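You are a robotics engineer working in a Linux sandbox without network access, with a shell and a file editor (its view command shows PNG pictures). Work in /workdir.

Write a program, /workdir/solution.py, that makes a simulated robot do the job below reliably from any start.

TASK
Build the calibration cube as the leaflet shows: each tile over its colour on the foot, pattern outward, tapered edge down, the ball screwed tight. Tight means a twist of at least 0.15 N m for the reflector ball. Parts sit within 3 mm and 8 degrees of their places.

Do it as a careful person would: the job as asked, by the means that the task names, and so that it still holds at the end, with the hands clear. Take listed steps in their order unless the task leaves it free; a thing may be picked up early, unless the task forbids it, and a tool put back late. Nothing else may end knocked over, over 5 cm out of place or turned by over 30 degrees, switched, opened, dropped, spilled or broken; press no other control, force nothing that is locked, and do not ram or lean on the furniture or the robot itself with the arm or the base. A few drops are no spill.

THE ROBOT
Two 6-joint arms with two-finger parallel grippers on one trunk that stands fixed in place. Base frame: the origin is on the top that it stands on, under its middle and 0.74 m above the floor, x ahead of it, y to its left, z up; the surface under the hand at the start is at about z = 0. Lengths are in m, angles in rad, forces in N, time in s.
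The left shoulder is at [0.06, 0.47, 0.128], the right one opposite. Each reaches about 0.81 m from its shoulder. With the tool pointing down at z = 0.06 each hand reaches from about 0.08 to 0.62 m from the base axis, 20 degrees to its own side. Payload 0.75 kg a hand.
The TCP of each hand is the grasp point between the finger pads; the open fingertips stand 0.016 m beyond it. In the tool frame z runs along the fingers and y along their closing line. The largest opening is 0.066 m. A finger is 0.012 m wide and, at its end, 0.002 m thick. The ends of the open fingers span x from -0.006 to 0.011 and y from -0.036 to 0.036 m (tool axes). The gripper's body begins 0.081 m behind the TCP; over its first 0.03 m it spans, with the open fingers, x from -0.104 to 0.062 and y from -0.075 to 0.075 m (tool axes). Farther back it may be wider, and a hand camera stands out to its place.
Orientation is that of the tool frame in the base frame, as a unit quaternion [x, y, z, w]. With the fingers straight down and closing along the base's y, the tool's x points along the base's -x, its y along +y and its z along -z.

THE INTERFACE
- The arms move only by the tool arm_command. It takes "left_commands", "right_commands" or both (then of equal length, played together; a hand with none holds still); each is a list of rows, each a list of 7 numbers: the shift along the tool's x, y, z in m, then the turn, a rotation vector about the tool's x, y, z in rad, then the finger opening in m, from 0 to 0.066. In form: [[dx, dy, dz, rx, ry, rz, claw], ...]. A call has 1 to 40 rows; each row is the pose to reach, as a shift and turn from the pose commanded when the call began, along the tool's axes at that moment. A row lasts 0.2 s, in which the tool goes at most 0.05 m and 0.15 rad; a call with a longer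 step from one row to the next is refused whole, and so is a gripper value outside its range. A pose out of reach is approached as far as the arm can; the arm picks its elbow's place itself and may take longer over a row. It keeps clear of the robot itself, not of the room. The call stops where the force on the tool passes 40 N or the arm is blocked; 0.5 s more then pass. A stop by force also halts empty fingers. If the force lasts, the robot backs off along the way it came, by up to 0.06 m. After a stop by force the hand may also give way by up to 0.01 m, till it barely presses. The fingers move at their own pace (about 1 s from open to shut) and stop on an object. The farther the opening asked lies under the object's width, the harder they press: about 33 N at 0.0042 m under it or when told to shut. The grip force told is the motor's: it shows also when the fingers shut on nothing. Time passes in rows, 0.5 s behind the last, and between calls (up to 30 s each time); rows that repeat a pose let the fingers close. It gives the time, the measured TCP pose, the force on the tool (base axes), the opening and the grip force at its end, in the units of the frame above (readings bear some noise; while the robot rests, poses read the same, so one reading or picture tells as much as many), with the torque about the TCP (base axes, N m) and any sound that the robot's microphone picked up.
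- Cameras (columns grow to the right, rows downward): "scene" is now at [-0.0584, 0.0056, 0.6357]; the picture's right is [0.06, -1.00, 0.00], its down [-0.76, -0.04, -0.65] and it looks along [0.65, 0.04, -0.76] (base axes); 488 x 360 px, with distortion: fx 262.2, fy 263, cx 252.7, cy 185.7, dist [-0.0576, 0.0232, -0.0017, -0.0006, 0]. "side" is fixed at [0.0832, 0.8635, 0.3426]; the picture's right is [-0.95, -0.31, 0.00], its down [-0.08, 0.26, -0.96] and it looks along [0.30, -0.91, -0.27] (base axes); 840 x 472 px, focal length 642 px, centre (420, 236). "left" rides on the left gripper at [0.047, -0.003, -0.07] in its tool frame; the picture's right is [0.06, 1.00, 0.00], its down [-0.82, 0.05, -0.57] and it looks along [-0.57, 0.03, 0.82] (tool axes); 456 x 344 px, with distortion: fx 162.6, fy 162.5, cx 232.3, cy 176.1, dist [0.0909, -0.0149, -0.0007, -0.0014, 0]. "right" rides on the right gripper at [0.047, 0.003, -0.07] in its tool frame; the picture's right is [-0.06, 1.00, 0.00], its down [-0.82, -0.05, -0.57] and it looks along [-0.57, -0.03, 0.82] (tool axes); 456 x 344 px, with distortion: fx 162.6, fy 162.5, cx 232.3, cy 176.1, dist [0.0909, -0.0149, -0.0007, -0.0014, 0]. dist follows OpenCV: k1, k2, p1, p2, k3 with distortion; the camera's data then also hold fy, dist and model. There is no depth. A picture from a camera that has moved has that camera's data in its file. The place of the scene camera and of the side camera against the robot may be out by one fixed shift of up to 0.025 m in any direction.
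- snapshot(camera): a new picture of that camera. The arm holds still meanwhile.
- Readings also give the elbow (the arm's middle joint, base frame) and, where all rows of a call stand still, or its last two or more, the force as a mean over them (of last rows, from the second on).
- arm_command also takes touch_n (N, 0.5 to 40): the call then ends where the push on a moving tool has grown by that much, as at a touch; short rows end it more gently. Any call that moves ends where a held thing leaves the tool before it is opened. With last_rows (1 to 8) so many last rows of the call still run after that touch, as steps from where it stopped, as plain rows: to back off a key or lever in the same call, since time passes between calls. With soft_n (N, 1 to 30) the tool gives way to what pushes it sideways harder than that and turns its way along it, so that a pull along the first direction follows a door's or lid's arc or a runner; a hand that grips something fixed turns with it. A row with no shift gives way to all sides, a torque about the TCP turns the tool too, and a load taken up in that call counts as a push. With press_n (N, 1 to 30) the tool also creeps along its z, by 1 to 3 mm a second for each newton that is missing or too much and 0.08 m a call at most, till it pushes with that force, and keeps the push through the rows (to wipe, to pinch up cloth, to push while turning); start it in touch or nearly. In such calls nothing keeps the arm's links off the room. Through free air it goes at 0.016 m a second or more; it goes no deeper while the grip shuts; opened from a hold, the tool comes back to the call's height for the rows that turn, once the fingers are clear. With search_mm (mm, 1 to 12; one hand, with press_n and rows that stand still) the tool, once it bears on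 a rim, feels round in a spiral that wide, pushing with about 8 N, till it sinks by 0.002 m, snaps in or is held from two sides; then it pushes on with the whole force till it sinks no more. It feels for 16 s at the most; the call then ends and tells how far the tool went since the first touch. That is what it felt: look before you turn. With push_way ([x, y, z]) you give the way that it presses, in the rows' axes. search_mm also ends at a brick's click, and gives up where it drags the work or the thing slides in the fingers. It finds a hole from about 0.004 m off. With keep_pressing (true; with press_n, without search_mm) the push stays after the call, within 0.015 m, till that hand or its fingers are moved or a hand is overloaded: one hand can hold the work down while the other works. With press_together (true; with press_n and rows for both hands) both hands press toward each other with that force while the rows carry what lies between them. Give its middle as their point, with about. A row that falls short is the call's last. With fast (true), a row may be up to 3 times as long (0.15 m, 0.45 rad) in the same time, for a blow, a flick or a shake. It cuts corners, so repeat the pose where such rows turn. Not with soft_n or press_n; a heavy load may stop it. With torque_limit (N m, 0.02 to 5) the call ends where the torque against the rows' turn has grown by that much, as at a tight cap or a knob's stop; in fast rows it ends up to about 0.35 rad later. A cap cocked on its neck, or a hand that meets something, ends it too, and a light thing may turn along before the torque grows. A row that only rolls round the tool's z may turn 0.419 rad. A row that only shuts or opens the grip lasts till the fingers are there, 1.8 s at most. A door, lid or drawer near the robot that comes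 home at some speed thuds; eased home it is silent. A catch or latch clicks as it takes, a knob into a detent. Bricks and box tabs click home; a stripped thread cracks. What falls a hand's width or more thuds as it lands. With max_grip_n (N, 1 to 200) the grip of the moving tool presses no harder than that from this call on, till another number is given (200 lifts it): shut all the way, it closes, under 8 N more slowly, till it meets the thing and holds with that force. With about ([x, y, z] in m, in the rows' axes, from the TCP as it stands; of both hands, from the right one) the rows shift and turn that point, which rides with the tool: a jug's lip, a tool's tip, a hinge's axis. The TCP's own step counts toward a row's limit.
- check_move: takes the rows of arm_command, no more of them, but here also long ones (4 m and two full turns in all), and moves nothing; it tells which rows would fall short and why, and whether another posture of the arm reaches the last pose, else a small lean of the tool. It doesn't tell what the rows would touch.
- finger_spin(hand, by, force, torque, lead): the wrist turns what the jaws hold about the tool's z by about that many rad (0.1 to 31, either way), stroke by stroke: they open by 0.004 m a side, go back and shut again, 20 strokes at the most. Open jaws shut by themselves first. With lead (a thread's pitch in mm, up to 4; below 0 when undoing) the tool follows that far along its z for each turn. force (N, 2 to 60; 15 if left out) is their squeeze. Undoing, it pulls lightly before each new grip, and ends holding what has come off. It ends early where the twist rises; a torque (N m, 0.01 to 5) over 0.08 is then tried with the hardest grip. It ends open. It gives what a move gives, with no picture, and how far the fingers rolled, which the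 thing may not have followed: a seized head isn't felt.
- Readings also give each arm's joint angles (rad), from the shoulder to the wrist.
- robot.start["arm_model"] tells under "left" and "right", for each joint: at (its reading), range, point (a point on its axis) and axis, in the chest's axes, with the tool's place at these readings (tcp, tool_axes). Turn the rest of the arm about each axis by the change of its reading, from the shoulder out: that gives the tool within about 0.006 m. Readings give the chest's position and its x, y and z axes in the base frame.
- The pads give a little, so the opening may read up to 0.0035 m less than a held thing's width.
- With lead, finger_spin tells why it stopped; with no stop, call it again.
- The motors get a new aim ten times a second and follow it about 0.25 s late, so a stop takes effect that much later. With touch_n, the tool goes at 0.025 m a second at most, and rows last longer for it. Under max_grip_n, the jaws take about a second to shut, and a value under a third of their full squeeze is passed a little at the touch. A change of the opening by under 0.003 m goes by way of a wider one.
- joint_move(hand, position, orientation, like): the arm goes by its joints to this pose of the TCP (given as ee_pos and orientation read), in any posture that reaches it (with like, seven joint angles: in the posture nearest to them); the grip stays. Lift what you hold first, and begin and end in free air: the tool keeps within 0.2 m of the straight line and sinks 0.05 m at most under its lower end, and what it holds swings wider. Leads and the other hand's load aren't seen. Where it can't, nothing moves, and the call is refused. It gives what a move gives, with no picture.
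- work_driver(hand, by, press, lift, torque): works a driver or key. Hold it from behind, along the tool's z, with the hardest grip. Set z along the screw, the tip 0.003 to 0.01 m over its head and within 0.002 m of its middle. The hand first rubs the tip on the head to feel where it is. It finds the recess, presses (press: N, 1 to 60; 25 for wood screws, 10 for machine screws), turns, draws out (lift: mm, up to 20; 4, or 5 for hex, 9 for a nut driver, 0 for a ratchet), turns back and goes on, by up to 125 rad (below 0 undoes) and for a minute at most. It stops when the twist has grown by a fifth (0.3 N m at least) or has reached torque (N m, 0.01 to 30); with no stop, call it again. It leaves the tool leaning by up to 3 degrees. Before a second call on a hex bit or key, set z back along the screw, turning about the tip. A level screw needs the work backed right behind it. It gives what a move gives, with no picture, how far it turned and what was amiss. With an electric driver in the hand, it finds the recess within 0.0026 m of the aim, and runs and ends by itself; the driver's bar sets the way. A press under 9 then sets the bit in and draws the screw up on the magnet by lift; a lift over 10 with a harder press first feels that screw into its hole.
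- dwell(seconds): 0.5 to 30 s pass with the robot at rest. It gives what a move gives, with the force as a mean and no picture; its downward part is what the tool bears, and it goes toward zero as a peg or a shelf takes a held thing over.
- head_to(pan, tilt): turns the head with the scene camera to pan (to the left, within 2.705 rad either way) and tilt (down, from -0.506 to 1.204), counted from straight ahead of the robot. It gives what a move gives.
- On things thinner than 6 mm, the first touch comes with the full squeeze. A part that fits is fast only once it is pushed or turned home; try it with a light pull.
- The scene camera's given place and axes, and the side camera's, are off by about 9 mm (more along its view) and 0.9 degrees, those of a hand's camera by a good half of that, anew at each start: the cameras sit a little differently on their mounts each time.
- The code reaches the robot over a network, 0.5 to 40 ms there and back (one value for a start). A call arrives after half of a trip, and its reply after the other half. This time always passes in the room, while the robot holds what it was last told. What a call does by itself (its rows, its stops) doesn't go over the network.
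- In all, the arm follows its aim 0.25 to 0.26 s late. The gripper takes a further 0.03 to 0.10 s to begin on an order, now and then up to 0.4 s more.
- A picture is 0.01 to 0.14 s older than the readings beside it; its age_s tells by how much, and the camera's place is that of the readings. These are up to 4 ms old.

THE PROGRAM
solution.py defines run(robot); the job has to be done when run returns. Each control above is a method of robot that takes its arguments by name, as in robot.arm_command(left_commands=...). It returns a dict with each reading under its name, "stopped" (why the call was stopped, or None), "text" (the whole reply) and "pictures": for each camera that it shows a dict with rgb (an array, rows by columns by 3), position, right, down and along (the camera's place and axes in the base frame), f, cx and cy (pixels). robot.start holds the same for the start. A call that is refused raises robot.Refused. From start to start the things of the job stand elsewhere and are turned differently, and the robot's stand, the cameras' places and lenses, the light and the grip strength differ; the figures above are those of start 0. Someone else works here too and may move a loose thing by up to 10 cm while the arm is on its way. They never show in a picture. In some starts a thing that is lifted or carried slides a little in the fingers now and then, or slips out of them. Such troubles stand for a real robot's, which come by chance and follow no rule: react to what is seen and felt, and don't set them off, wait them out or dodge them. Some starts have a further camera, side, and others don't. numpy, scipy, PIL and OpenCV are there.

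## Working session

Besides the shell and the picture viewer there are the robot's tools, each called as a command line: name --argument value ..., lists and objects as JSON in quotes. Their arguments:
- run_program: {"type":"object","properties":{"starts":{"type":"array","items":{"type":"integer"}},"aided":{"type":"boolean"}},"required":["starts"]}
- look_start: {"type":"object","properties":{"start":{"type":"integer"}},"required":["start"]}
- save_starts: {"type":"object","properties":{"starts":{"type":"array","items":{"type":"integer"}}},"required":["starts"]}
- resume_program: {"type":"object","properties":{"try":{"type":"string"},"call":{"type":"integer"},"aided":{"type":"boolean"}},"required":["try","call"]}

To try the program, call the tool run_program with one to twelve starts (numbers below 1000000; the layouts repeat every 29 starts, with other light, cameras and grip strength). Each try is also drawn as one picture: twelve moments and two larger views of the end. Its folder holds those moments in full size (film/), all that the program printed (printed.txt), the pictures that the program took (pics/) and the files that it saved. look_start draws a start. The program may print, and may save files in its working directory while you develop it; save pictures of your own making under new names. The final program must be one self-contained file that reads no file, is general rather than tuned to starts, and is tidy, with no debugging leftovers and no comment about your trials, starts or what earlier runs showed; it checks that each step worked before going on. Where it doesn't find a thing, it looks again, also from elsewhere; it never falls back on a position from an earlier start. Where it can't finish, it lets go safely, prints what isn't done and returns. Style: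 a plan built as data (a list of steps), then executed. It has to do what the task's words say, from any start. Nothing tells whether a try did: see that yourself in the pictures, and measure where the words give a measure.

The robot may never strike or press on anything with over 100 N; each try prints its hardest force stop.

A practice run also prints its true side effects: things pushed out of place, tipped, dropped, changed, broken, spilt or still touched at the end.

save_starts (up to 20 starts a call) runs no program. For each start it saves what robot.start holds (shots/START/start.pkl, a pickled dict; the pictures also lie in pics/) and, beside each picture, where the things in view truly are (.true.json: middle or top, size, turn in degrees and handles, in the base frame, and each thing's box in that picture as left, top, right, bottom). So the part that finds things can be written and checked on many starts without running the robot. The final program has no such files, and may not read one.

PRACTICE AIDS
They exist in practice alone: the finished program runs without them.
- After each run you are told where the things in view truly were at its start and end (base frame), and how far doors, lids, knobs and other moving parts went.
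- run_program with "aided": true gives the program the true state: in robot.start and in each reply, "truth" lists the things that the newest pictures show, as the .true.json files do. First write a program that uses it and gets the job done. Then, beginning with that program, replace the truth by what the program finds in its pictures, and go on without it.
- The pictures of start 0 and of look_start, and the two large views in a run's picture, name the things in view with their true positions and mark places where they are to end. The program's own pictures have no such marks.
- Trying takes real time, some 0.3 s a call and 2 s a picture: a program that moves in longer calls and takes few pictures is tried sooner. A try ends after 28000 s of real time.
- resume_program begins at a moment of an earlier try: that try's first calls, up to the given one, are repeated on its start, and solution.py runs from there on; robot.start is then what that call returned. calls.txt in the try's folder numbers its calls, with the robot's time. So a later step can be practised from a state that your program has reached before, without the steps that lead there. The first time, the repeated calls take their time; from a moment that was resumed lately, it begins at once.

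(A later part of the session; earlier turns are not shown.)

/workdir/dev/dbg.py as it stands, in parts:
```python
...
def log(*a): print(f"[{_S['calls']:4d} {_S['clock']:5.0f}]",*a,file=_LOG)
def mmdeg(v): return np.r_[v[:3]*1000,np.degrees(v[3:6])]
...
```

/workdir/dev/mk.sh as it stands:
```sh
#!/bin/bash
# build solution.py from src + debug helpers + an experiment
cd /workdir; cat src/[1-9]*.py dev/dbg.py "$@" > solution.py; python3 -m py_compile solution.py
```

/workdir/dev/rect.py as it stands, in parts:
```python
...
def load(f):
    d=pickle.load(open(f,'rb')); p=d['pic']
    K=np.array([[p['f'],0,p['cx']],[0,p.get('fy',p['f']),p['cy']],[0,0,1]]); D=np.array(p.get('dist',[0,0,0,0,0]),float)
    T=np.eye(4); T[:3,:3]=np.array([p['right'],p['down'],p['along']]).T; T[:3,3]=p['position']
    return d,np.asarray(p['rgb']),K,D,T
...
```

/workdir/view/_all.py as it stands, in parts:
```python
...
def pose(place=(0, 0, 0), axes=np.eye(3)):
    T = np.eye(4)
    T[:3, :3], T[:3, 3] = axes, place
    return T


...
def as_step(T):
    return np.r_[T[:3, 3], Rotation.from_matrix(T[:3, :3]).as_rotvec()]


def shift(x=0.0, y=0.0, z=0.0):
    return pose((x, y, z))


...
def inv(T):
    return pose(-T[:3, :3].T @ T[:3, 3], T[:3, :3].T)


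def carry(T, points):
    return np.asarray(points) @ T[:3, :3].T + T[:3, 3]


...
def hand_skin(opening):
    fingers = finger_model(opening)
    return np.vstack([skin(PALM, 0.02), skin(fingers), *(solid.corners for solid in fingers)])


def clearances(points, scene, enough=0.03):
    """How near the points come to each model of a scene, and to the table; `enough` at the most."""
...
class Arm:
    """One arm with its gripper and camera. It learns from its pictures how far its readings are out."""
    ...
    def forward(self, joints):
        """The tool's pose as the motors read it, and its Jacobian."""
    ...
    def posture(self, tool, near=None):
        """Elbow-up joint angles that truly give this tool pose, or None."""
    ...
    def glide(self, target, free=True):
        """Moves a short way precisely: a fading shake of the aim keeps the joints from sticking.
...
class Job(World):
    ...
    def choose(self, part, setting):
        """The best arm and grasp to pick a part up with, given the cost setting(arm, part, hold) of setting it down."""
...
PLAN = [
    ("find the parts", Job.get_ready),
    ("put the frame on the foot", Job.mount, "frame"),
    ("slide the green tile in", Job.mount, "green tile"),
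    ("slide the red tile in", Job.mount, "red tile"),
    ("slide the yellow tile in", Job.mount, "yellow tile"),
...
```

```bash
cd /workdir; for s in 9 15; do echo == $s; awk '/===== 7/{f=1} f' runs/024_start$s/log.txt | cut -c1-220 | head -60; done
```

```text
== 9
[ 200   507] ===== 7 set the ball on the rod
[ 200   507]   choose ball 3.9 left [  3.1   1.8  23.6 161.1  43.2 -43.2] lean 30
[ 201   512]   travel left [ 69.  11. 110.  35.  53. -92.]
[ 202   512]      fit s076 46/46 [ 2.4 -0.9  1.1 -0.9  1.1  1.9]
[ 204   516]      fit s077 54/56 [ 0.2  0.2 -0.4 -0.7  0.5  0.1]
[ 206   521]      fit s078 64/67 [-0.1 -0.3 -0.5 -0.4  0.2 -0. ]
[ 207   525]   settle [-0.9 -0.9 -0.1  0.  -0.1  0.3]
[ 209   530]       TRUTH reflector ball [0.096, 0.036, 0.038] yaw 131.0 tilt 1
[ 210   531]       TRUTH reflector ball [0.095, 0.039, 0.064] yaw 131.0 tilt 2
[ 210   531]   pick ball F [0.3, 0.2, -4.3] Mz 0.07 w 21.1
[ 211   534]       TRUTH reflector ball [0.238, -0.017, 0.185] yaw 149.0 tilt 3
[ 211   534]   travel left [ 61.  21.  74.  27.  69. -65.]
[ 212   534]      fit s079 68/69 41/74 90/90 [ 0.8  0.5 -0.1 -0.3  0.3 -0.3] [-0.   0.   0.1 -0.2  0.   1.9] [ 0.3 -0.1 -0.4  0.  -2.1  0.1]
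[ 212   534]      fit s079 68/69 44/77 90/90 [ 0.8  0.4 -0.  -0.3  0.3 -0.3] [-0.1  0.   0.1 -0.2  0.   1.9] [ 0.4 -0.1 -0.7 -0.1 -2.5  0.2]
[ 212   534] recover
[ 213   538]       TRUTH reflector ball [0.237, -0.016, 0.23] yaw 149.0 tilt 3
[ 213   538] ===== 7 set the ball on the rod
[ 214   539]       TRUTH reflector ball [0.24, -0.02, 0.189] yaw 149.0 tilt 2
[ 214   539]   travel left [ 61.  21.  74.  27.  70. -65.]
[ 215   539]      fit s080 53/53 51/83 76/76 [-0.2 -0.3  0.4  0.   0.3  0. ] [-0.   0.  -0.1 -0.2  0.2  1.9] [ 0.3 -0.1 -0.5 -0.1 -2.1  0.1]
[ 216   543]       TRUTH reflector ball [0.238, -0.022, 0.172] yaw 149.0 tilt 5
[ 217   543]      fit s081 90/92 37/65 119/119 [-0.8 -0.1  0.2 -0.   0.2  0.1] [ 0.1  0.2  0.2 -0.3  0.1  1.9] [-0.1  0.   0.2  0.2 -0.   0.1]
[ 217   543]      fit s081 90/92 37/65 125/125 [-1.  -0.1  0.3 -0.   0.3  0.1] [ 0.   0.1  0.2 -0.3  0.   1.9] [-0.1  0.   0.2  0.4 -0.2  0.5]
[ 217   543]   TROUBLE in bring the ball is not seen in the fingers
[ 217   543] recover
[ 218   546]       TRUTH reflector ball [0.237, -0.022, 0.218] yaw 149.0 tilt 5
[ 218   546] ===== 7 set the ball on the rod
[ 219   547]       TRUTH reflector ball [0.239, -0.024, 0.185] yaw 150.0 tilt 5
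[ 219   547]   travel left [ 62.  22.  72.  25.  71. -63.]
[ 220   547]      fit s082 68/69 48/79 81/81 [-0.4 -0.2  0.4 -0.1  0.1 -0.1] [-0.   0.1  0.2 -0.3  0.1  1.9] [-0.1  0.   0.1  0.  -0.1  0. ]
[ 221   552]       TRUTH reflector ball [0.237, -0.025, 0.176] yaw 149.0 tilt 4
[ 222   552]      fit s083 75/76 41/69 108/108 [-0.5 -0.2  0.2  0.   0.3  0.1] [ 0.   0.1  0.3 -0.3  0.2  1.7] [-0.   0.   0.   0.   0.   0.1]
[ 222   552]      fit s083 76/76 41/68 109/109 [-0.8 -0.3  0.3  0.   0.4  0.2] [-0.   0.   0.4 -0.2  0.1  1.7] [ 0.  -0.  -0.1  0.3 -0.1  0.6]
[ 222   552]   bring 18.0  seen [-0.3 -1.4 19.8 -0.3 -0.1 -0.9] F [1.4, -3.7, 1.6] Mz 0.0 w 20.9
[ 223   556]       TRUTH reflector ball [0.238, -0.023, 0.16] yaw 150.0 tilt 5
[ 224   556]      fit s084 104/108 31/58 159/161 [-0.3  0.1  0.4 -0.   0.1 -0.1] [ 0.1  0.2  0.2 -0.3  0.1  1.8] [-0.3  0.1  0.4  0.  -0.8  0.1]
[ 224   556]      fit s084 103/107 32/60 159/161 [-0.5  0.1  0.5 -0.   0.2 -0.1] [ 0.1  0.1  0.3 -0.2  0.1  1.8] [-1.   0.2  0.6 -0.5 -3.1  0.5]
[ 224   556]   TROUBLE in bring the ball is not seen in the fingers
[ 224   556] recover
[ 225   560]       TRUTH reflector ball [0.237, -0.023, 0.201] yaw 150.0 tilt 5
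[ 225   560] END cpu 80.680623081
== 15
[ 212   542] ===== 7 set the ball on the rod
[ 212   542]   choose ball 9.4 left [  3.    5.1  23.5 132.4  76.4 -48.2] lean 40
[ 213   547]   travel left [ 70.   5. 125.  54.  28. -82.]
[ 214   547]      fit s081 44/50 [ 1.3 -0.9  0.5 -0.7 -0.1 -2.8]
[ 216   552]      fit s082 49/61 [ 0.2  0.3  0.1 -0.5  0.   0.1]
[ 218   556]      fit s083 66/80 [ 0.1  0.3 -0.3 -0.1  0.3  0. ]
[ 219   560]   settle [-0.2  0.4 -0.3 -0.   0.2  0. ]
[ 221   565]       TRUTH reflector ball [0.118, 0.01, 0.038] yaw 99.0 tilt 1
[ 222   566]       TRUTH reflector ball [0.118, 0.013, 0.062] yaw 99.0 tilt 2
[ 222   566]   pick ball F [-0.6, -0.7, -3.3] Mz 0.13 w 21.1
[ 223   569]       TRUTH reflector ball [0.237, -0.019, 0.184] yaw 90.0 tilt 1
[ 223   569]   travel left [ 58.  19.  81.  37.  65. -72.]
[ 224   569]      fit s084 36/36 44/68 87/89 [ 0.8 -0.5 -0.3  0.2  0.5 -0.3] [-0.1  0.1  0.1 -0.1  0.1  1.1] [-0.  -0.  -0.1 -0.1 -4.1 -0. ]
[ 225   573]       TRUTH reflector ball [0.238, -0.022, 0.174] yaw 90.0 tilt 5
[ 226   573]      fit s085 62/62 45/68 113/116 [-0.9  0.2  1.   0.1 -0.   0.1] [-0.1 -0.   0.1 -0.3  0.1  1.2] [ 0.  -0.  -0.2 -0.1 -1.9  0. ]
[ 226   573]   bring 18.0  seen [-0.5 -0.1 17.3 -1.7  1.2  0.1] F [-2.9, 3.5, -1.6] Mz 0.12 w 21.1
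[ 227   578]       TRUTH reflector ball [0.238, -0.024, 0.163] yaw 90.0 tilt 7
[ 228   578]      fit s086 97/99 24/52 152/155 [-0.1  0.4  0.  -0.  -0.  -0. ] [-0.  -0.1  0.1 -0.3  0.2  1.1] [ 0.3 -0.1 -0.3 -0.2 -0.2 -0. ]
[ 228   578]      fit s086 97/99 24/52 152/155 [-0.1  0.4  0.  -0.  -0.  -0. ] [-0.  -0.1  0.1 -0.3  0.2  1.1] [ 0.3 -0.1 -0.3 -0.4 -0.2 -0.3]
[ 228   578]   TROUBLE in bring the ball is not seen in the fingers
[ 228   578] recover
[ 229   581]       TRUTH reflector ball [0.238, -0.025, 0.203] yaw 90.0 tilt 8
[ 229   581] ===== 7 set the ball on the rod
[ 230   582]       TRUTH reflector ball [0.239, -0.024, 0.183] yaw 90.0 tilt 8
[ 230   582]   travel left [ 60.  20.  76.  30.  68. -66.]
[ 231   582]      fit s087 62/62 38/67 98/100 [-1.   0.3 -1.3 -0.   0.1  0. ] [-0.1 -0.1  0.1 -0.2  0.1  1.2] [-0.   0.  -0.1  0.  -0.9  0.1]
[ 231   582]      fit s087 62/62 38/67 99/100 [-1.3  0.3 -1.3  0.   0.2  0.1] [-0.1 -0.1  0.2 -0.2  0.1  1.2] [-0.  -0.  -0.1  0.3 -1.2  0.6]
[ 231   582] recover
[ 232   585]       TRUTH reflector ball [0.239, -0.025, 0.227] yaw 90.0 tilt 8
[ 232   585] ===== 7 set the ball on the rod
[ 233   586]       TRUTH reflector ball [0.239, -0.024, 0.181] yaw 90.0 tilt 8
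[ 233   586]   travel left [ 60.  20.  76.  30.  68. -66.]
[ 234   586]      fit s088 72/72 38/67 106/108 [ 0.6 -0.1  0.4 -0.   0.2  0. ] [-0.1  0.1  0.2 -0.3  0.1  1.1] [-0.1  0.  -0.1 -0.  -1.3  0.1]
[ 234   586]      fit s088 72/72 38/67 106/108 [ 0.5 -0.2  0.4 -0.   0.2  0. ] [-0.1  0.1  0.2 -0.3  0.1  1.1] [-0.1 -0.  -0.1  0.2 -1.7  0.5]
[ 234   586] recover
[ 235   590]       TRUTH reflector ball [0.239, -0.025, 0.227] yaw 90.0 tilt 8
[ 235   590] END cpu 81.642649639
```

```bash
cd /workdir; for s in 8 10 11 14; do echo == $s; grep -n -B7 -A3 "TROUBLE\|recover" runs/024_start$s/log.txt | cut -c1-200 | head -70; done
```

```text
== 8
290-[ 212   519]   choose ball 1.0 left [  0.    1.   23.2 116.4 116.4 -20.5] lean 20
291-[ 213   523]       TRUTH reflector ball [0.362, 0.244, 0.019] yaw -112.0 tilt 0
292-[ 213   523]   travel left [ 26.   4. 115.  22.  53. -82.]
293-[ 214   523]       TRUTH reflector ball [0.36, 0.246, 0.019] yaw -112.0 tilt 0
294-[ 214   523]      fit s082 51/52 [-0.7  5.9  0.8 -1.4  0.1 -0.1]
295-[ 215   527]       TRUTH reflector ball [0.321, 0.312, 0.019] yaw -111.0 tilt 0
296-[ 216   527]      fit s083 0/72 [0. 0. 0. 0. 0. 0.]
297:[ 216   527]   TROUBLE in pick the ball is no longer before the fingers
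298:[ 216   527] recover
299-[ 218   531] ===== 7 set the ball on the rod
300-[ 219   535]   travel left [-10. -16. 105.   0.  92. -10.]
301-[ 221   536]      fit s084 104/104 [-0.6 -0.9  0.1  0.3  0.1 -3.9]
== 10
53-[  26   113]      fit s011 262/267 [ 0.3  0.2  0.1 -0.  -0.   0.1]
54-[  27   117]   settle [-0.4  0.4  0.2 -0.1 -0.3  0. ]
55-[  29   122]       TRUTH cube frame [0.238, 0.113, 0.042] yaw -131.0 tilt 1
56-[  30   124]       TRUTH cube frame [0.237, 0.112, 0.059] yaw -131.0 tilt 3
57-[  30   124]   pick frame F [-0.3, 0.7, -4.3] Mz 0.02 w 58.0
58-[  31   126]       TRUTH cube frame [0.286, 0.037, 0.03] yaw -80.0 tilt 90
59-[  31   126]    !! arm_command stopped in row 9 (right hand): the held thing left the tool; the commanded pose is now the measured one []
60:[  31   126]   TROUBLE in travel the frame slipped out of the fingers
61:[  31   126] recover
62-[  31   126] ===== 1 put the frame on the foot
63-[  32   130]   travel right [ 10. -16. 105.   0.  92.  10.]
64-[  34   131]      fit s012 74/74 [-2.8  0.   2.2  0.4 -0.1  0.1]
--
68-[  35   162]   travel left [ 47.  45.  45.  25. 108.  63.]
69-[  36   162]      fit s013 177/183 [-0.8 -1.3  0.5  0.2  0.6 -0.6]
70-[  38   167]      fit s014 223/233 [ 0.1  0.3 -0.7 -0.  -0.2  0. ]
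71-[  40   171]      fit s015 264/275 [-0.3  0.3 -0.1  0.  -0.3 -0.1]
72-[  41   175]   settle [-0.5  0.4  1.7 -0.1  0.2 -0. ]
73-[  43   181]       TRUTH cube frame [0.284, 0.038, 0.055] yaw -80.0 tilt 90
74-[  44   182]       TRUTH cube frame [0.257, 0.052, 0.029] yaw -109.0 tilt 1
75:[  44   182]   TROUBLE in pick the frame slipped out of the fingers
76:[  44   182] recover
77-[  45   184]       TRUTH cube frame [0.254, 0.053, 0.028] yaw -109.0 tilt 0
78-[  46   187] ===== 1 put the frame on the foot
79-[  47   192]   travel left [-10. -16. 105.   0.  92. -10.]
--
191-[ 137   417]       TRUTH cube frame [0.286, -0.072, 0.089] yaw 180.0 tilt 4
192-[ 137   417]       TRUTH red marker tile [0.261, -0.072, 0.141] yaw -89.0 tilt 2
193-[ 137   417]       TRUTH green marker tile [0.286, -0.097, 0.091] yaw 0.0 tilt 4
194-[ 138   417]      fit s051 202/202 158/162 59/94 [ 0.2 -0.4  0.1 -0.1 -0.1 -0. ] [ 0.3  0.1  0.1  0.1 -0.4  0.2] [ 0.   0.  -0.  -0.  -0.1  0. ]
195-[ 138   417]   bring 44.1 guided seen [-1.9  1.2 50.7  1.  -1.2  0.6] F [0.1, -0.5, 5.1] Mz 0.0 w 42.2
196-[ 140   421]      fit s052 196/197 153/165 58/98 [-0.5  0.4  0.2  0.1  0.2  0. ] [-0.  -0.2  1.3  0.2 -0.2 -0.1] [ 0.  -0.   0.1 -0.   0.2 -0.3]
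197-[ 140   421]      fit s052 193/194 153/164 57/99 [-0.9  0.6  0.3  0.2  0.4  0. ] [ 0.  -0.2  1.3  0.2 -0.1 -0.1] [ 0.  -0.   0.  -0.   0.2 -0.4]
198:[ 140   421]   TROUBLE in bring the frame is no longer seen in its seat
199:[ 140   421] recover
200-[ 141   425]       TRUTH cube frame [0.288, -0.072, 0.088] yaw -179.0 tilt 0
201-[ 141   425]       TRUTH red marker tile [0.263, -0.072, 0.184] yaw -89.0 tilt 1
202-[ 141   425]       TRUTH green marker tile [0.289, -0.097, 0.091] yaw 1.0 tilt 0
--
333-[ 244   656]      fit s092 137/141 84/111 191/202 [-0.2  0.5  0.   0.1 -0.  -0. ] [-0.2  0.   0.5 -0.2 -0.1  1.3] [-0.   0.   0.1 -0.  -0.5 -0.1]
334-[ 244   656]   bring 14.4 guided seen [ 0.8  0.1 18.6 -1.  -0.3 -0.1] F [0.2, 0.0, -0.2] Mz -0.01 w 20.1
335-[ 245   660]       TRUTH cube lid [0.288, -0.071, 0.137] yaw 92.0 tilt 1
336-[ 246   660]      fit s093 152/156 72/112 194/201 [0.1 0.2 0.1 0.  0.1 0. ] [-0.1 -0.   0.4 -0.3 -0.1  1.3] [ 0.4 -0.9 -0.6 -2.  -0.4 -1. ]
337-[ 246   660]   bring 11.6 guided seen [-0.3  0.6 15.4 -0.2 -1.2  2.1] F [-1.6, 4.1, -1.2] Mz 0.0 w 19.8
338-[ 248   665]      fit s094 134/137 66/115 186/195 [-0.3 -0.  -0.1  0.   0.1 -0.1] [-0.1  0.   0.4 -0.3  0.   1.2] [-0.4 -0.1  0.5 -1.1 -0.6 -2.1]
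339-[ 248   665]      fit s094 134/137 69/118 186/195 [-0.3  0.  -0.1  0.   0.1 -0.1] [-0.1  0.   0.4 -0.3  0.   1.2] [-0.4 -0.1  0.5 -1.1 -0.6 -2.1]
340:[ 248   665]   TROUBLE in bring the lid is not seen in the fingers
341:[ 248   665] recover
342-[ 249   669]       TRUTH cube lid [0.288, -0.072, 0.176] yaw 93.0 tilt 2
343-[ 249   669] ===== 6 put the lid on
344-[ 250   670]   travel left [67. 25. 66. -1. 59.  7.]
== 11
264-[ 190   479]   travel left [ 44.  -1. 118.  10.  61. -74.]
265-[ 191   479]      fit s074 126/126 [ 1.3  2.4  0.1  0.5 -0.5 -0.6]
266-[ 193   483]      fit s075 134/134 [ 0.1 -0.7  0.1  0.2  0.4 -0.1]
267-[ 195   487]      fit s076 137/137 [-0.2  0.6 -0.3 -0.1 -0.1  0.1]
268-[ 196   491]   settle [-0.4  0.4 -1.  -0.2  0.   0.1]
269-[ 198   496]       TRUTH cube lid [0.27, 0.211, 0.03] yaw -119.0 tilt 1
270-[ 199   497]       TRUTH cube lid [0.257, 0.223, 0.009] yaw -127.0 tilt 0
271:[ 199   497]   TROUBLE in pick the lid slipped out of the fingers
272:[ 199   497] recover
273-[ 201   501] ===== 6 put the lid on
274-[ 202   505]   travel left [-10. -16. 105.   0.  92. -10.]
275-[ 204   506]      fit s077 58/58 [-3.7 -0.6  1.5  0.2  0.  -4. ]
--
338-[ 259   636]   travel left [ 90.  17.  75. -31.  88.  95.]
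339-[ 260   636]      fit s098 192/192 18/37 37/37 [ 0.5 -0.6  0.1 -0.1 -0.1  0.2] [0.1 0.2 0.1 0.1 0.1 0.3] [-0.2 -0.3 -0.3  0.1 -0.1 -0. ]
340-[ 260   636]      fit s098 192/192 22/37 37/37 [ 0.6 -0.8  0.1 -0.1 -0.2  0.2] [0.1 0.1 0.1 0.2 0.1 0.3] [-2.6 -0.7  0.7  1.6 -1.1 -0.3]
341-[ 261   643]   travel left [ 36.  12.  81.  29.  84. -81.]
342-[ 262   643]      fit s099 188/188 26/32 62/62 [-0.  -0.2 -0.4  0.  -0.3 -0.1] [-0.2  0.1  0.2 -0.1 -0.1 -0.9] [-0.   0.4 -1.4  0.   0.1 -0. ]
343-[ 262   643]   check ball OK
344-[ 262   643] ===== 8 screw the ball tight
345:[ 262   643] recover
346-[ 262   643] ===== 8 screw the ball tight
347:[ 262   643] recover
348-[ 262   643] ===== 8 screw the ball tight
349:[ 262   643] recover
350-[ 262   643] END cpu 89.63508948
== 14
212-[ 151   399]      fit s058 44/46 [-2.8 -1.3 -2.3  0.1 -0.   1. ]
213-[ 151   399]      fit s058 44/46 [-0.2  0.  -0.1 -0.   0.   0. ]
214-[ 153   403]      fit s059 52/54 [ 1.2  0.  -0.   0.2 -0.   0. ]
215-[ 155   407]      fit s060 60/68 [0.1 0.  0.3 0.  0.  0. ]
216-[ 159   413]   settle [-15.2   3.2 -16.1  -0.   -0.2   0.1]
217-[ 160   416]       TRUTH blue marker tile [0.157, -0.328, 0.031] yaw -103.0 tilt 0
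218-[ 160   416]       TRUTH tile holder [0.177, -0.24, 0.009] yaw -103.0 tilt 0
219:[ 160   416]   TROUBLE in pick the fingers did not shut on the blue tile as they should
220:[ 160   416] recover
221-[ 162   421] ===== 5 slide the blue tile in
222-[ 163   427]   travel right [ 10. -16. 105.   0.  92.  10.]
223-[ 165   428]      fit s061 103/103 [ 0.3  1.3 -0.9 -0.1  0.1 -0.1]
```

```bash
cd /workdir; cat dev/sheet.py; cat dev/vis.py; python3 dev/sheet.py view/a.png 2 1 runs/024_start9/o079.jpg runs/024_start9/o084.jpg runs/024_start15/o086.jpg runs/024_start10/o094.jpg; sed -n 205,222p runs/024_start14/log.txt | cut -c1-200
```

```text
import sys,cv2,numpy as np
def sheet(files,out,cols=3,scale=1.0,labels=None):
    ims=[cv2.imread(f) if isinstance(f,str) else f for f in files]
    ims=[cv2.resize(i,None,fx=scale,fy=scale,interpolation=cv2.INTER_CUBIC if scale>1 else cv2.INTER_AREA) for i in ims]
    h=max(i.shape[0] for i in ims); w=max(i.shape[1] for i in ims)
    rows=(len(ims)+cols-1)//cols
    S=np.zeros((rows*h,cols*w,3),np.uint8)
    for k,i in enumerate(ims):
        r,c=divmod(k,cols); S[r*h:r*h+i.shape[0],c*w:c*w+i.shape[1]]=i
        lab=labels[k] if labels else (files[k][-24:] if isinstance(files[k],str) else str(k))
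        cv2.putText(S,lab,(c*w+3,r*h+12),cv2.FONT_HERSHEY_SIMPLEX,0.4,(0,255,255),1)
    cv2.imwrite(out,S)
if __name__=='__main__':
    sheet(sys.argv[4:],sys.argv[1],int(sys.argv[2]),float(sys.argv[3]))
import glob,pickle,os,sys,time,json
_src=''.join(open(f).read() for f in sorted(glob.glob('/workdir/src/[1-9]*.py')))
exec(compile(_src,'/workdir/view/_all.py','exec'),globals()); open('/workdir/view/_all.py','w').write(_src)
sys.path.insert(0,'/workdir/dev')
from sheet import sheet
np.set_printoptions(precision=3,suppress=True,linewidth=190)
def loadp(f):
    d=pickle.load(open(f,'rb')); return Picture(d['pic']),d
def ee(r,h): return pose(r[h+'_ee_pos'],Rotation.from_quat(r[h+'_orientation']).as_matrix())
def mmdeg(v): return np.r_[v[:3]*1000,np.degrees(v[3:6])]
def draw(pic,scene,count=1,zoom=1,gamma=0.7,crop=None,reach=3):
    im=(255*(pic.rgb[...,::-1]/255)**gamma).astype(np.uint8)
    im=cv2.resize(im,None,fx=zoom,fy=zoom,interpolation=cv2.INTER_CUBIC); allp=[]
    for k in range(count):
        P,n,at,ok=trace(pic,scene,k,reach)
        uv=pic.project(carry(scene[k][1],P)); m=np.abs((uv*n).sum(1)-at); allp.append(uv)
        for p,o,e in zip(uv,ok,m):
            cv2.circle(im,tuple(int(round(((c+.5)*zoom-.5)*16)) for c in p),int(16*max(1,zoom*.5)),(0,255,0) if o and e<1.3 else (0,0,255) if not o else (255,0,255),-1,cv2.LINE_AA,4)
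    if crop is True:
        a=np.vstack(allp); crop=(*(a.min(0)-25).clip(0),*(a.max(0)+25)) if len(a) else None
    if crop is not None: im=im[int(crop[1]*zoom):int(crop[3]*zoom),int(crop[0]*zoom):int(crop[2]*zoom)]
    return im
def true_pose(t): return shift(*t['centre'][:2],t['foot_top_z'][0])@turn(z=t['yaw']*DEG)
def truth(s):
    T={}
    for f in glob.glob(f'/workdir/shots/{s%29}/pics/*.true.json'):
        for t in json.load(open(f))['things']: T[t['name']]=t
    return T
def restore(J,st):
    J.foot,J.play,J.eye=st['foot'],st['play'],st['eye']; J.fixtures=[(globals()[n],T) for n,T in st['fixtures']]
    for n,d in st['parts'].items(): vars(J.parts[n]).update(d)
    for a,d in zip(J.arms,st['arms']): vars(a).update(d); a.held=J.parts.get(d['held'])
    return J
class _R: pass
def job(f):
    d=pickle.load(open(glob.glob(f)[0],'rb')); r=_R(); r.start=pickle.load(open('/workdir/shots/0/start.pkl','rb')); J=restore(Job(r),d['state'])
    if 'pic' in d:
        J.pic=Picture(dict(d['pic'],rgb=cv2.imread(glob.glob(f)[0][:-4]+'.jpg')[...,::-1])); J.truth=d['truth']; J.arm=dict(left=J.arms[0],right=J.arms[1]).get(d['camera'])
        if J.arm:
            J.pic.cover(*J.arm.fingers())
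            if J.arm.held: J.pic.cover(J.arm.held.model,inv(J.arm.mount)@J.arm.held.hold)
            J.arm.look=lambda:J.pic
    return J
[ 148   388]      fit s057 182/182 72/73 [ 0.4  1.2 -1.  -0.2  0.1 -0.4] [ 0.   0.2  0.  -0.1 -0.1 -0.3] [0. 0. 0. 0. 0. 0.]
[ 148   388]   standing_out 0.0
[ 148   388]   check yellow tile OK
[ 148   388] ===== 5 slide the blue tile in
[ 148   388]   choose blue tile 8.7 right [ -5.9   0.   46.5   0.  140.   -0. ] lean 40
[ 149   393]   travel left [-10. -16. 105.   0.  92. -10.]
[ 150   399]   travel right [  17.   -5.  129.   18.   91. -155.]
[ 151   399]      fit s058 44/46 [-2.8 -1.3 -2.3  0.1 -0.   1. ]
[ 151   399]      fit s058 44/46 [-0.2  0.  -0.1 -0.   0.   0. ]
[ 153   403]      fit s059 52/54 [ 1.2  0.  -0.   0.2 -0.   0. ]
[ 155   407]      fit s060 60/68 [0.1 0.  0.3 0.  0.  0. ]
[ 159   413]   settle [-15.2   3.2 -16.1  -0.   -0.2   0.1]
[ 160   416]       TRUTH blue marker tile [0.157, -0.328, 0.031] yaw -103.0 tilt 0
[ 160   416]       TRUTH tile holder [0.177, -0.24, 0.009] yaw -103.0 tilt 0
[ 160   416]   TROUBLE in pick the fingers did not shut on the blue tile as they should
[ 160   416] recover
[ 162   421] ===== 5 slide the blue tile in
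[ 163   427]   travel right [ 10. -16. 105.   0.  92.  10.]
```

View /workdir/view/a.png

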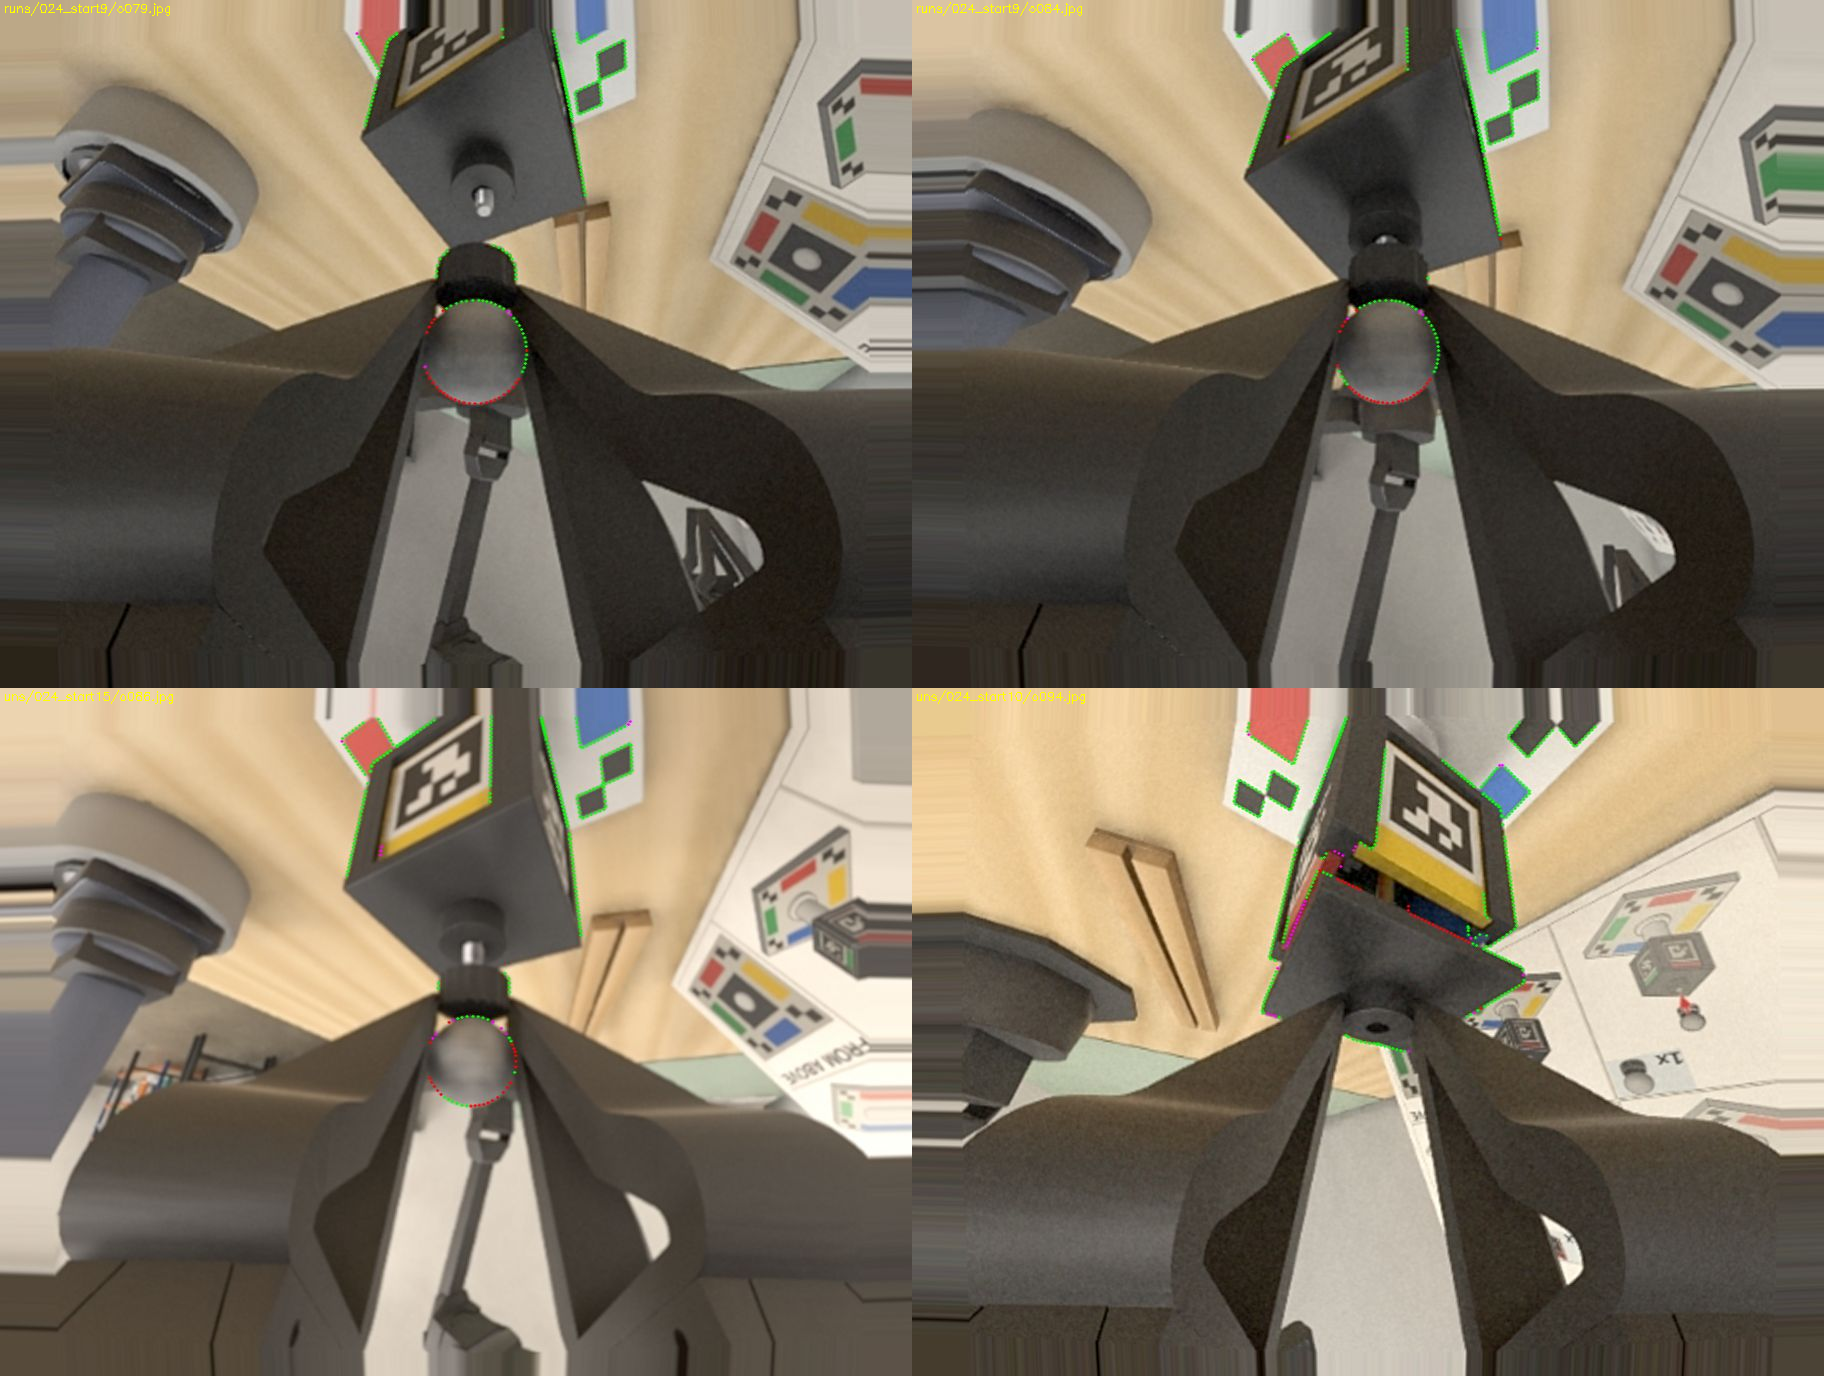

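```bash
cd /workdir; sed -n 222,245p runs/024_start14/log.txt | cut -c1-200; sed -n 150,163p runs/024_start14/calls.txt | cut -c1-300; ls runs/024_start14/film; python3 - <<'E'
import pickle
r=pickle.load(open('/workdir/shots/0/start.pkl','rb'))
import numpy as np
print(np.degrees(r['arm_model']['right']['range']).round())
print(r['arm_model']['right']['point'])
E
python3 dev/sheet.py view/a.png 2 0.8 runs/024_start14/o058.jpg runs/024_start14/o060.jpg
```

```text
[ 163   427]   travel right [ 10. -16. 105.   0.  92.  10.]
[ 165   428]      fit s061 103/103 [ 0.3  1.3 -0.9 -0.1  0.1 -0.1]
[ 165   428]   find_foot True [190.7  32.5   0.    0.    0.    0. ]
[ 165   428]   find blue tile [ 159.9 -325.6    6.     0.     0.   170. ]
[ 165   428]   choose blue tile 6.7 right [ -5.9   0.   46.5   0.  140.   -0. ] lean 40
[ 166   452]   travel right [  22.   -2.  127.   19.   91. -153.]
[ 167   452]      fit s062 50/53 [ 0.1  2.5 -2.3  0.6  0.  -2.4]
[ 167   452]      fit s062 50/54 [-0.2  0.1 -0.1  0.1  0.1 -0.2]
[ 169   456]      fit s063 65/67 [ 0.9 -0.4  0.2 -0.2  0.   0.1]
[ 171   460]      fit s064 77/85 [ 0.2  0.1  0.1 -0.1 -0.   0.2]
[ 172   464]   settle [-1.3  0.7 -0.1  0.  -0.2  0.1]
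[ 174   470]       TRUTH blue marker tile [0.154, -0.329, 0.054] yaw -102.0 tilt 1
[ 175   471]       TRUTH blue marker tile [0.15, -0.331, 0.086] yaw -102.0 tilt 1
[ 175   471]   pick blue tile F [-0.4, -0.3, -3.8] Mz -0.09 w 42.1
[ 176   480]       TRUTH blue marker tile [0.222, 0.01, 0.173] yaw 93.0 tilt 6
[ 177   480]       TRUTH blue marker tile [0.213, 0.025, 0.174] yaw 90.0 tilt 2
[ 177   480]   travel right [ 88.  30.  61. -42.  88.  90.]
[ 178   480]      fit s065 0/0 134/140 116/123 [-2.3 -1.8  1.6  0.4 -0.4 -0.4] [-0.1  0.1 -0.1 -0.  -0.2  0.1] [ 0.5  0.  -0.9 -0.  -0.9  0.2]
[ 179   484]       TRUTH blue marker tile [0.212, 0.032, 0.161] yaw 90.0 tilt 1
[ 180   484]      fit s066 9/9 133/140 123/137 [ 1.1  1.9 -1.5 -0.4  0.   0.1] [ 0.1  0.   0.1  0.2  0.1 -0.1] [-0.1 -0.   0.1 -0.1 -0.  -0.2]
[ 180   484]   bring 75.0  seen [-1.5  3.2 69.6 -0.9 -0.6  0.6] F [0.2, 5.3, 2.4] Mz -0.1 w 42.1
[ 181   489]       TRUTH blue marker tile [0.212, 0.029, 0.141] yaw 90.0 tilt 1
[ 182   489]      fit s067 0/0 119/125 185/204 [ 0.8 -0.9 -0.6 -0.1 -0.7  0.1] [ 0.   0.   0.  -0.2  0.5  0.1] [-0.1  0.   0.1 -0.1  0.  -0. ]
[ 182   489]   bring 55.0  seen [-0.7  0.1 50.  -0.  -0.5 -0.1] F [-0.5, 7.4, 1.5] Mz -0.03 w 42.1
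150 399.1 s arm_command
151 399.1 s snapshot
152 403.3 s arm_command
153 403.3 s snapshot
154 407.3 s arm_command
155 407.3 s snapshot
156 409.3 s arm_command
157 410.6 s arm_command
158 411.9 s arm_command
159 412.7 s arm_command
160 415.8 s arm_command
161 417.3 s arm_command
162 421.0 s arm_command
163 427.2 s arm_command
00_0s.png
01_26s.png
02_59s.png
03_128s.png
04_166s.png
05_217s.png
06_272s.png
07_346s.png
08_428s.png
09_595s.png
10_739s.png
11_888s.png
[[-175.  175.]
 [-104.   70.]
 [   0.    0.]
 [   2.  178.]
 [-175.  175.]
 [-105.  126.]
 [-175.  175.]]
[[0.06, -0.47, -0.048], [0.06, -0.47, 0.0], [0.06, -0.47, 0.0], [0.2005, -0.2591, 0.1713], [0.3027, -0.1055, 0.2485], [0.3539, -0.0287, 0.2871], [0.3529, -0.0302, 0.1823]]
```

View /workdir/view/a.png

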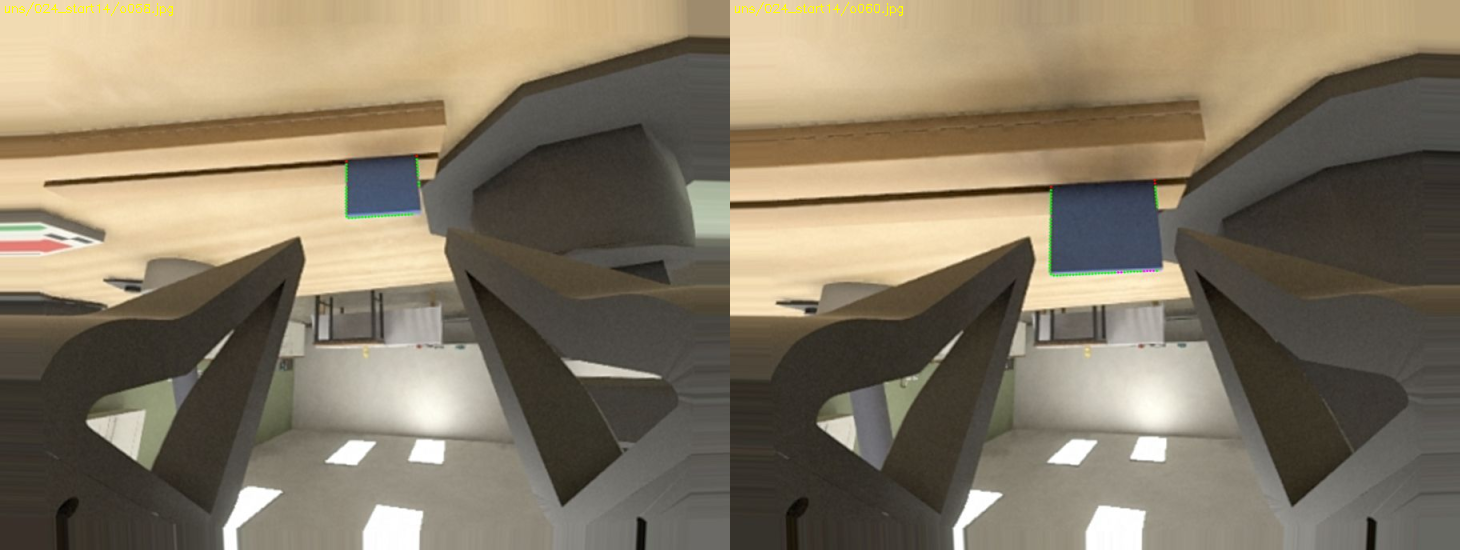

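```bash
cd /workdir; cat dev/resume.sh; cat > dev/e_short.py <<'E'

def _t(J):
    arm=J.arms[1]; part=J.parts['blue tile']
    cost,a,grasp=J.choose(part,J.best_seat)
    _send=Arm.command
    def cmd(s,rows,aim,**o):
        r=_send(s,rows,aim,**o); log(s.reply['text'][:700].replace('\n',' | ')); log([k for k in s.reply if 'left' not in k and 'right' not in k]); return r
    Arm.command=cmd
    tool=part.pose@grasp
    log('clear',clearances(carry(tool,hand_skin(part.opening)),J.fixtures)*1000)
    origin=inv(arm.forward(arm.aim)[0])
    rows=[[*map(float,as_step(origin@arm.forward(arm.posture(tool@shift(z=-b),arm.aim))[0])),arm.opening] for b in (0.012,0.009,0.006,0.003,0,-0.005)]
    r=J.robot.check_move(right_commands=rows); log(r['text'],r.keys())
    arm.glide(tool); log(mmdeg(as_step(inv(tool)@arm.tool)))
    arm.glide(tool); log(mmdeg(as_step(inv(tool)@arm.tool)))
PLAN[:]=[('t',_t)]
E
PK=runs/024_start14/s060.pkl dev/resume.sh 024_start14 0 dev/e_short.py
```

```text
#!/bin/bash
# dev/resume.sh RUN STEP [extra.py]: builds solution.py to resume from the first time that step began
cd /workdir; f=$(ls runs/$1/step$2_*.pkl | sort -t_ -k3 -n | head -1); [ -n "$PK" ] && f=$PK
python3 - "$f" $2 <<'P' > view/_res.py
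import sys,base64
print(f"\nimport base64 as _b\n_d=_pk.loads(_b.b64decode({base64.b64encode(open(sys.argv[1],'rb').read())!r}))\nRESUME=_d['state']; _S['calls']=_d['calls']; PLAN[:]=PLAN[{sys.argv[2]}:]")
P
dev/mk.sh view/_res.py "${@:3}"; echo $f
runs/024_start14/s060.pkl
```

resume_program --try "024_start14" --call 155 --aided true

```text
start 14: the program ran to its end; ended at 411 s after 3 calls; force stops 0; side effects: none; picture: runs/025_start14/film.png
truly, at the start (base frame, m): cube frame middle [0.183, 0.238, 0.028], turned 171.0 degrees; red marker tile middle [0.169, -0.285, 0.031], turned -103.0 degrees; green marker tile middle [0.199, -0.157, 0.031], turned -103.0 degrees; blue marker tile middle [0.153, -0.35, 0.031], turned -103.0 degrees; yellow marker tile middle [0.184, -0.221, 0.031], turned -103.0 degrees; cube lid middle [-0.02, 0.154, 0.009], turned -127.0 degrees; reflector ball middle [0.098, 0.201, 0.019], turned 72.0 degrees; calibration cube leaflet middle [0.433, 0.02, 0.133], turned -93.0 degrees; target foot middle [0.188, 0.028, 0.069], turned -90.0 degrees; tile holder middle [0.176, -0.253, 0.009], turned -103.0 degrees
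truly, at the end (base frame, m): cube frame middle [0.188, 0.028, 0.088], turned 180.0 degrees; red marker tile middle [0.163, 0.029, 0.091], turned -90.0 degrees; green marker tile middle [0.188, 0.003, 0.091], turned 0.0 degrees; blue marker tile middle [0.152, -0.349, 0.031], turned -103.0 degrees; yellow marker tile middle [0.188, 0.054, 0.091], turned 180.0 degrees; cube lid middle [-0.02, 0.154, 0.009], turned -127.0 degrees; reflector ball middle [0.098, 0.201, 0.019], turned 72.0 degrees; tile holder middle [0.174, -0.253, 0.009], turned -103.0 degrees; target foot middle [0.188, 0.028, 0.069], turned -90.0 degrees
The cube is built.
```

```bash
cd /workdir; cut -c1-1100 runs/025_start14/log.txt
```

```text
[ 155     0]       TRUTH cube frame [0.188, 0.028, 0.088] yaw 180.0 tilt 0
[ 155     0]       TRUTH red marker tile [0.163, 0.029, 0.091] yaw -90.0 tilt 0
[ 155     0]       TRUTH green marker tile [0.188, 0.003, 0.091] yaw 0.0 tilt 0
[ 155     0]       TRUTH blue marker tile [0.152, -0.349, 0.031] yaw -103.0 tilt 0
[ 155     0]       TRUTH yellow marker tile [0.188, 0.054, 0.091] yaw 180.0 tilt 0
[ 155     0]       TRUTH cube lid [-0.02, 0.154, 0.009] yaw -127.0 tilt 0
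[ 155     0]       TRUTH reflector ball [0.098, 0.201, 0.019] yaw 72.0 tilt 0
[ 155     0]       TRUTH tile holder [0.174, -0.253, 0.009] yaw -103.0 tilt 0
[ 155     0]       TRUTH target foot [0.188, 0.028, 0.069] yaw -90.0 tilt 0
[ 155     0]   choose blue tile 9.8 right [ -5.9   0.   46.5   0.  140.   -0. ] lean 40
[ 155     0] clear [30.  30.   8.2 30.  30. ]
[ 156     0] right hand would fall short: row 5, 6 (row 5: the arm would meet the robot's body; short by 0.003 m and 0.0 rad; no clear posture reaches the last pose from here; it does with the tool turned by [-0.175, -0.157, 0.122] rad about the base axes) dict_keys(['stopped', 'text', 'right hand would fall short', 'truth', 'pictures'])
[ 157   410] clock: 409.6 | left_ee_pos: [0.3267, 0.5183, 0.2361] | left_orientation: [0.002, 1.0, -0.011, -0.008] | left_wrist_force: [-1.9, -0.2, -1.4] | left_torque: [-0.05, 0.0, -0.02] | left_width: 0.066 | left_gripper_force: 0.0 | left_joint angles: [-0.194, -0.278, 0.0, 1.838, 0.019, 1.6, -0.197] | left_elbow: [0.0359, 0.4653, 0.4329] | right_ee_pos: [0.1604, -0.3541, 0.0553] | right_orientation: [0.935, -0.097, -0.341, -0.025] | right_wrist_force: [3.5, 1.8, -0.8] | right_torque: [-0.08, 0.13, 0.06] | right_width: 0.0532 | right_gripper_force: 0.1 | right_joint angles: [0.391, -0.052, 0.0, 2.457, 0.36, 1.365, -2.733] | right_elbow: [0.101, -0.4531, 0.4308] | right hand out of reach, approached as far as the arm can: row 7 (row 7:
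[ 157   410] ['stopped', 'text', 'clock', 'chest position', 'chest axes', 'head pan, tilt', 'truth', 'pictures']
[ 157   410] [-0.3 -0.1 -5.2 -0.  -0.1 -0.3]
[ 158   411] clock: 410.9 | left_ee_pos: [0.3267, 0.5183, 0.2361] | left_orientation: [0.002, 1.0, -0.011, -0.008] | left_wrist_force: [-0.6, -0.4, 0.1] | left_torque: [-0.02, -0.01, -0.03] | left_width: 0.066 | left_gripper_force: 0.1 | left_joint angles: [-0.194, -0.278, 0.0, 1.838, 0.019, 1.6, -0.197] | left_elbow: [0.0359, 0.4653, 0.4329] | right_ee_pos: [0.1566, -0.3552, 0.0655] | right_orientation: [0.933, -0.102, -0.343, -0.023] | right_wrist_force: [2.2, 1.2, -1.2] | right_torque: [0.0, 0.12, 0.03] | right_width: 0.0532 | right_gripper_force: 0.0 | right_joint angles: [0.391, -0.093, 0.0, 2.457, 0.36, 1.407, -2.71] | right_elbow: [0.0888, -0.458, 0.432] | right hand out of reach, approached as far as the arm can: row 4 (row 4: th
[ 158   411] ['stopped', 'text', 'clock', 'chest position', 'chest axes', 'head pan, tilt', 'truth', 'pictures']
[ 158   411] [ -9.7   1.7 -10.8  -0.   -0.4   0.3]
[ 158   411] END cpu 1.132085924
```

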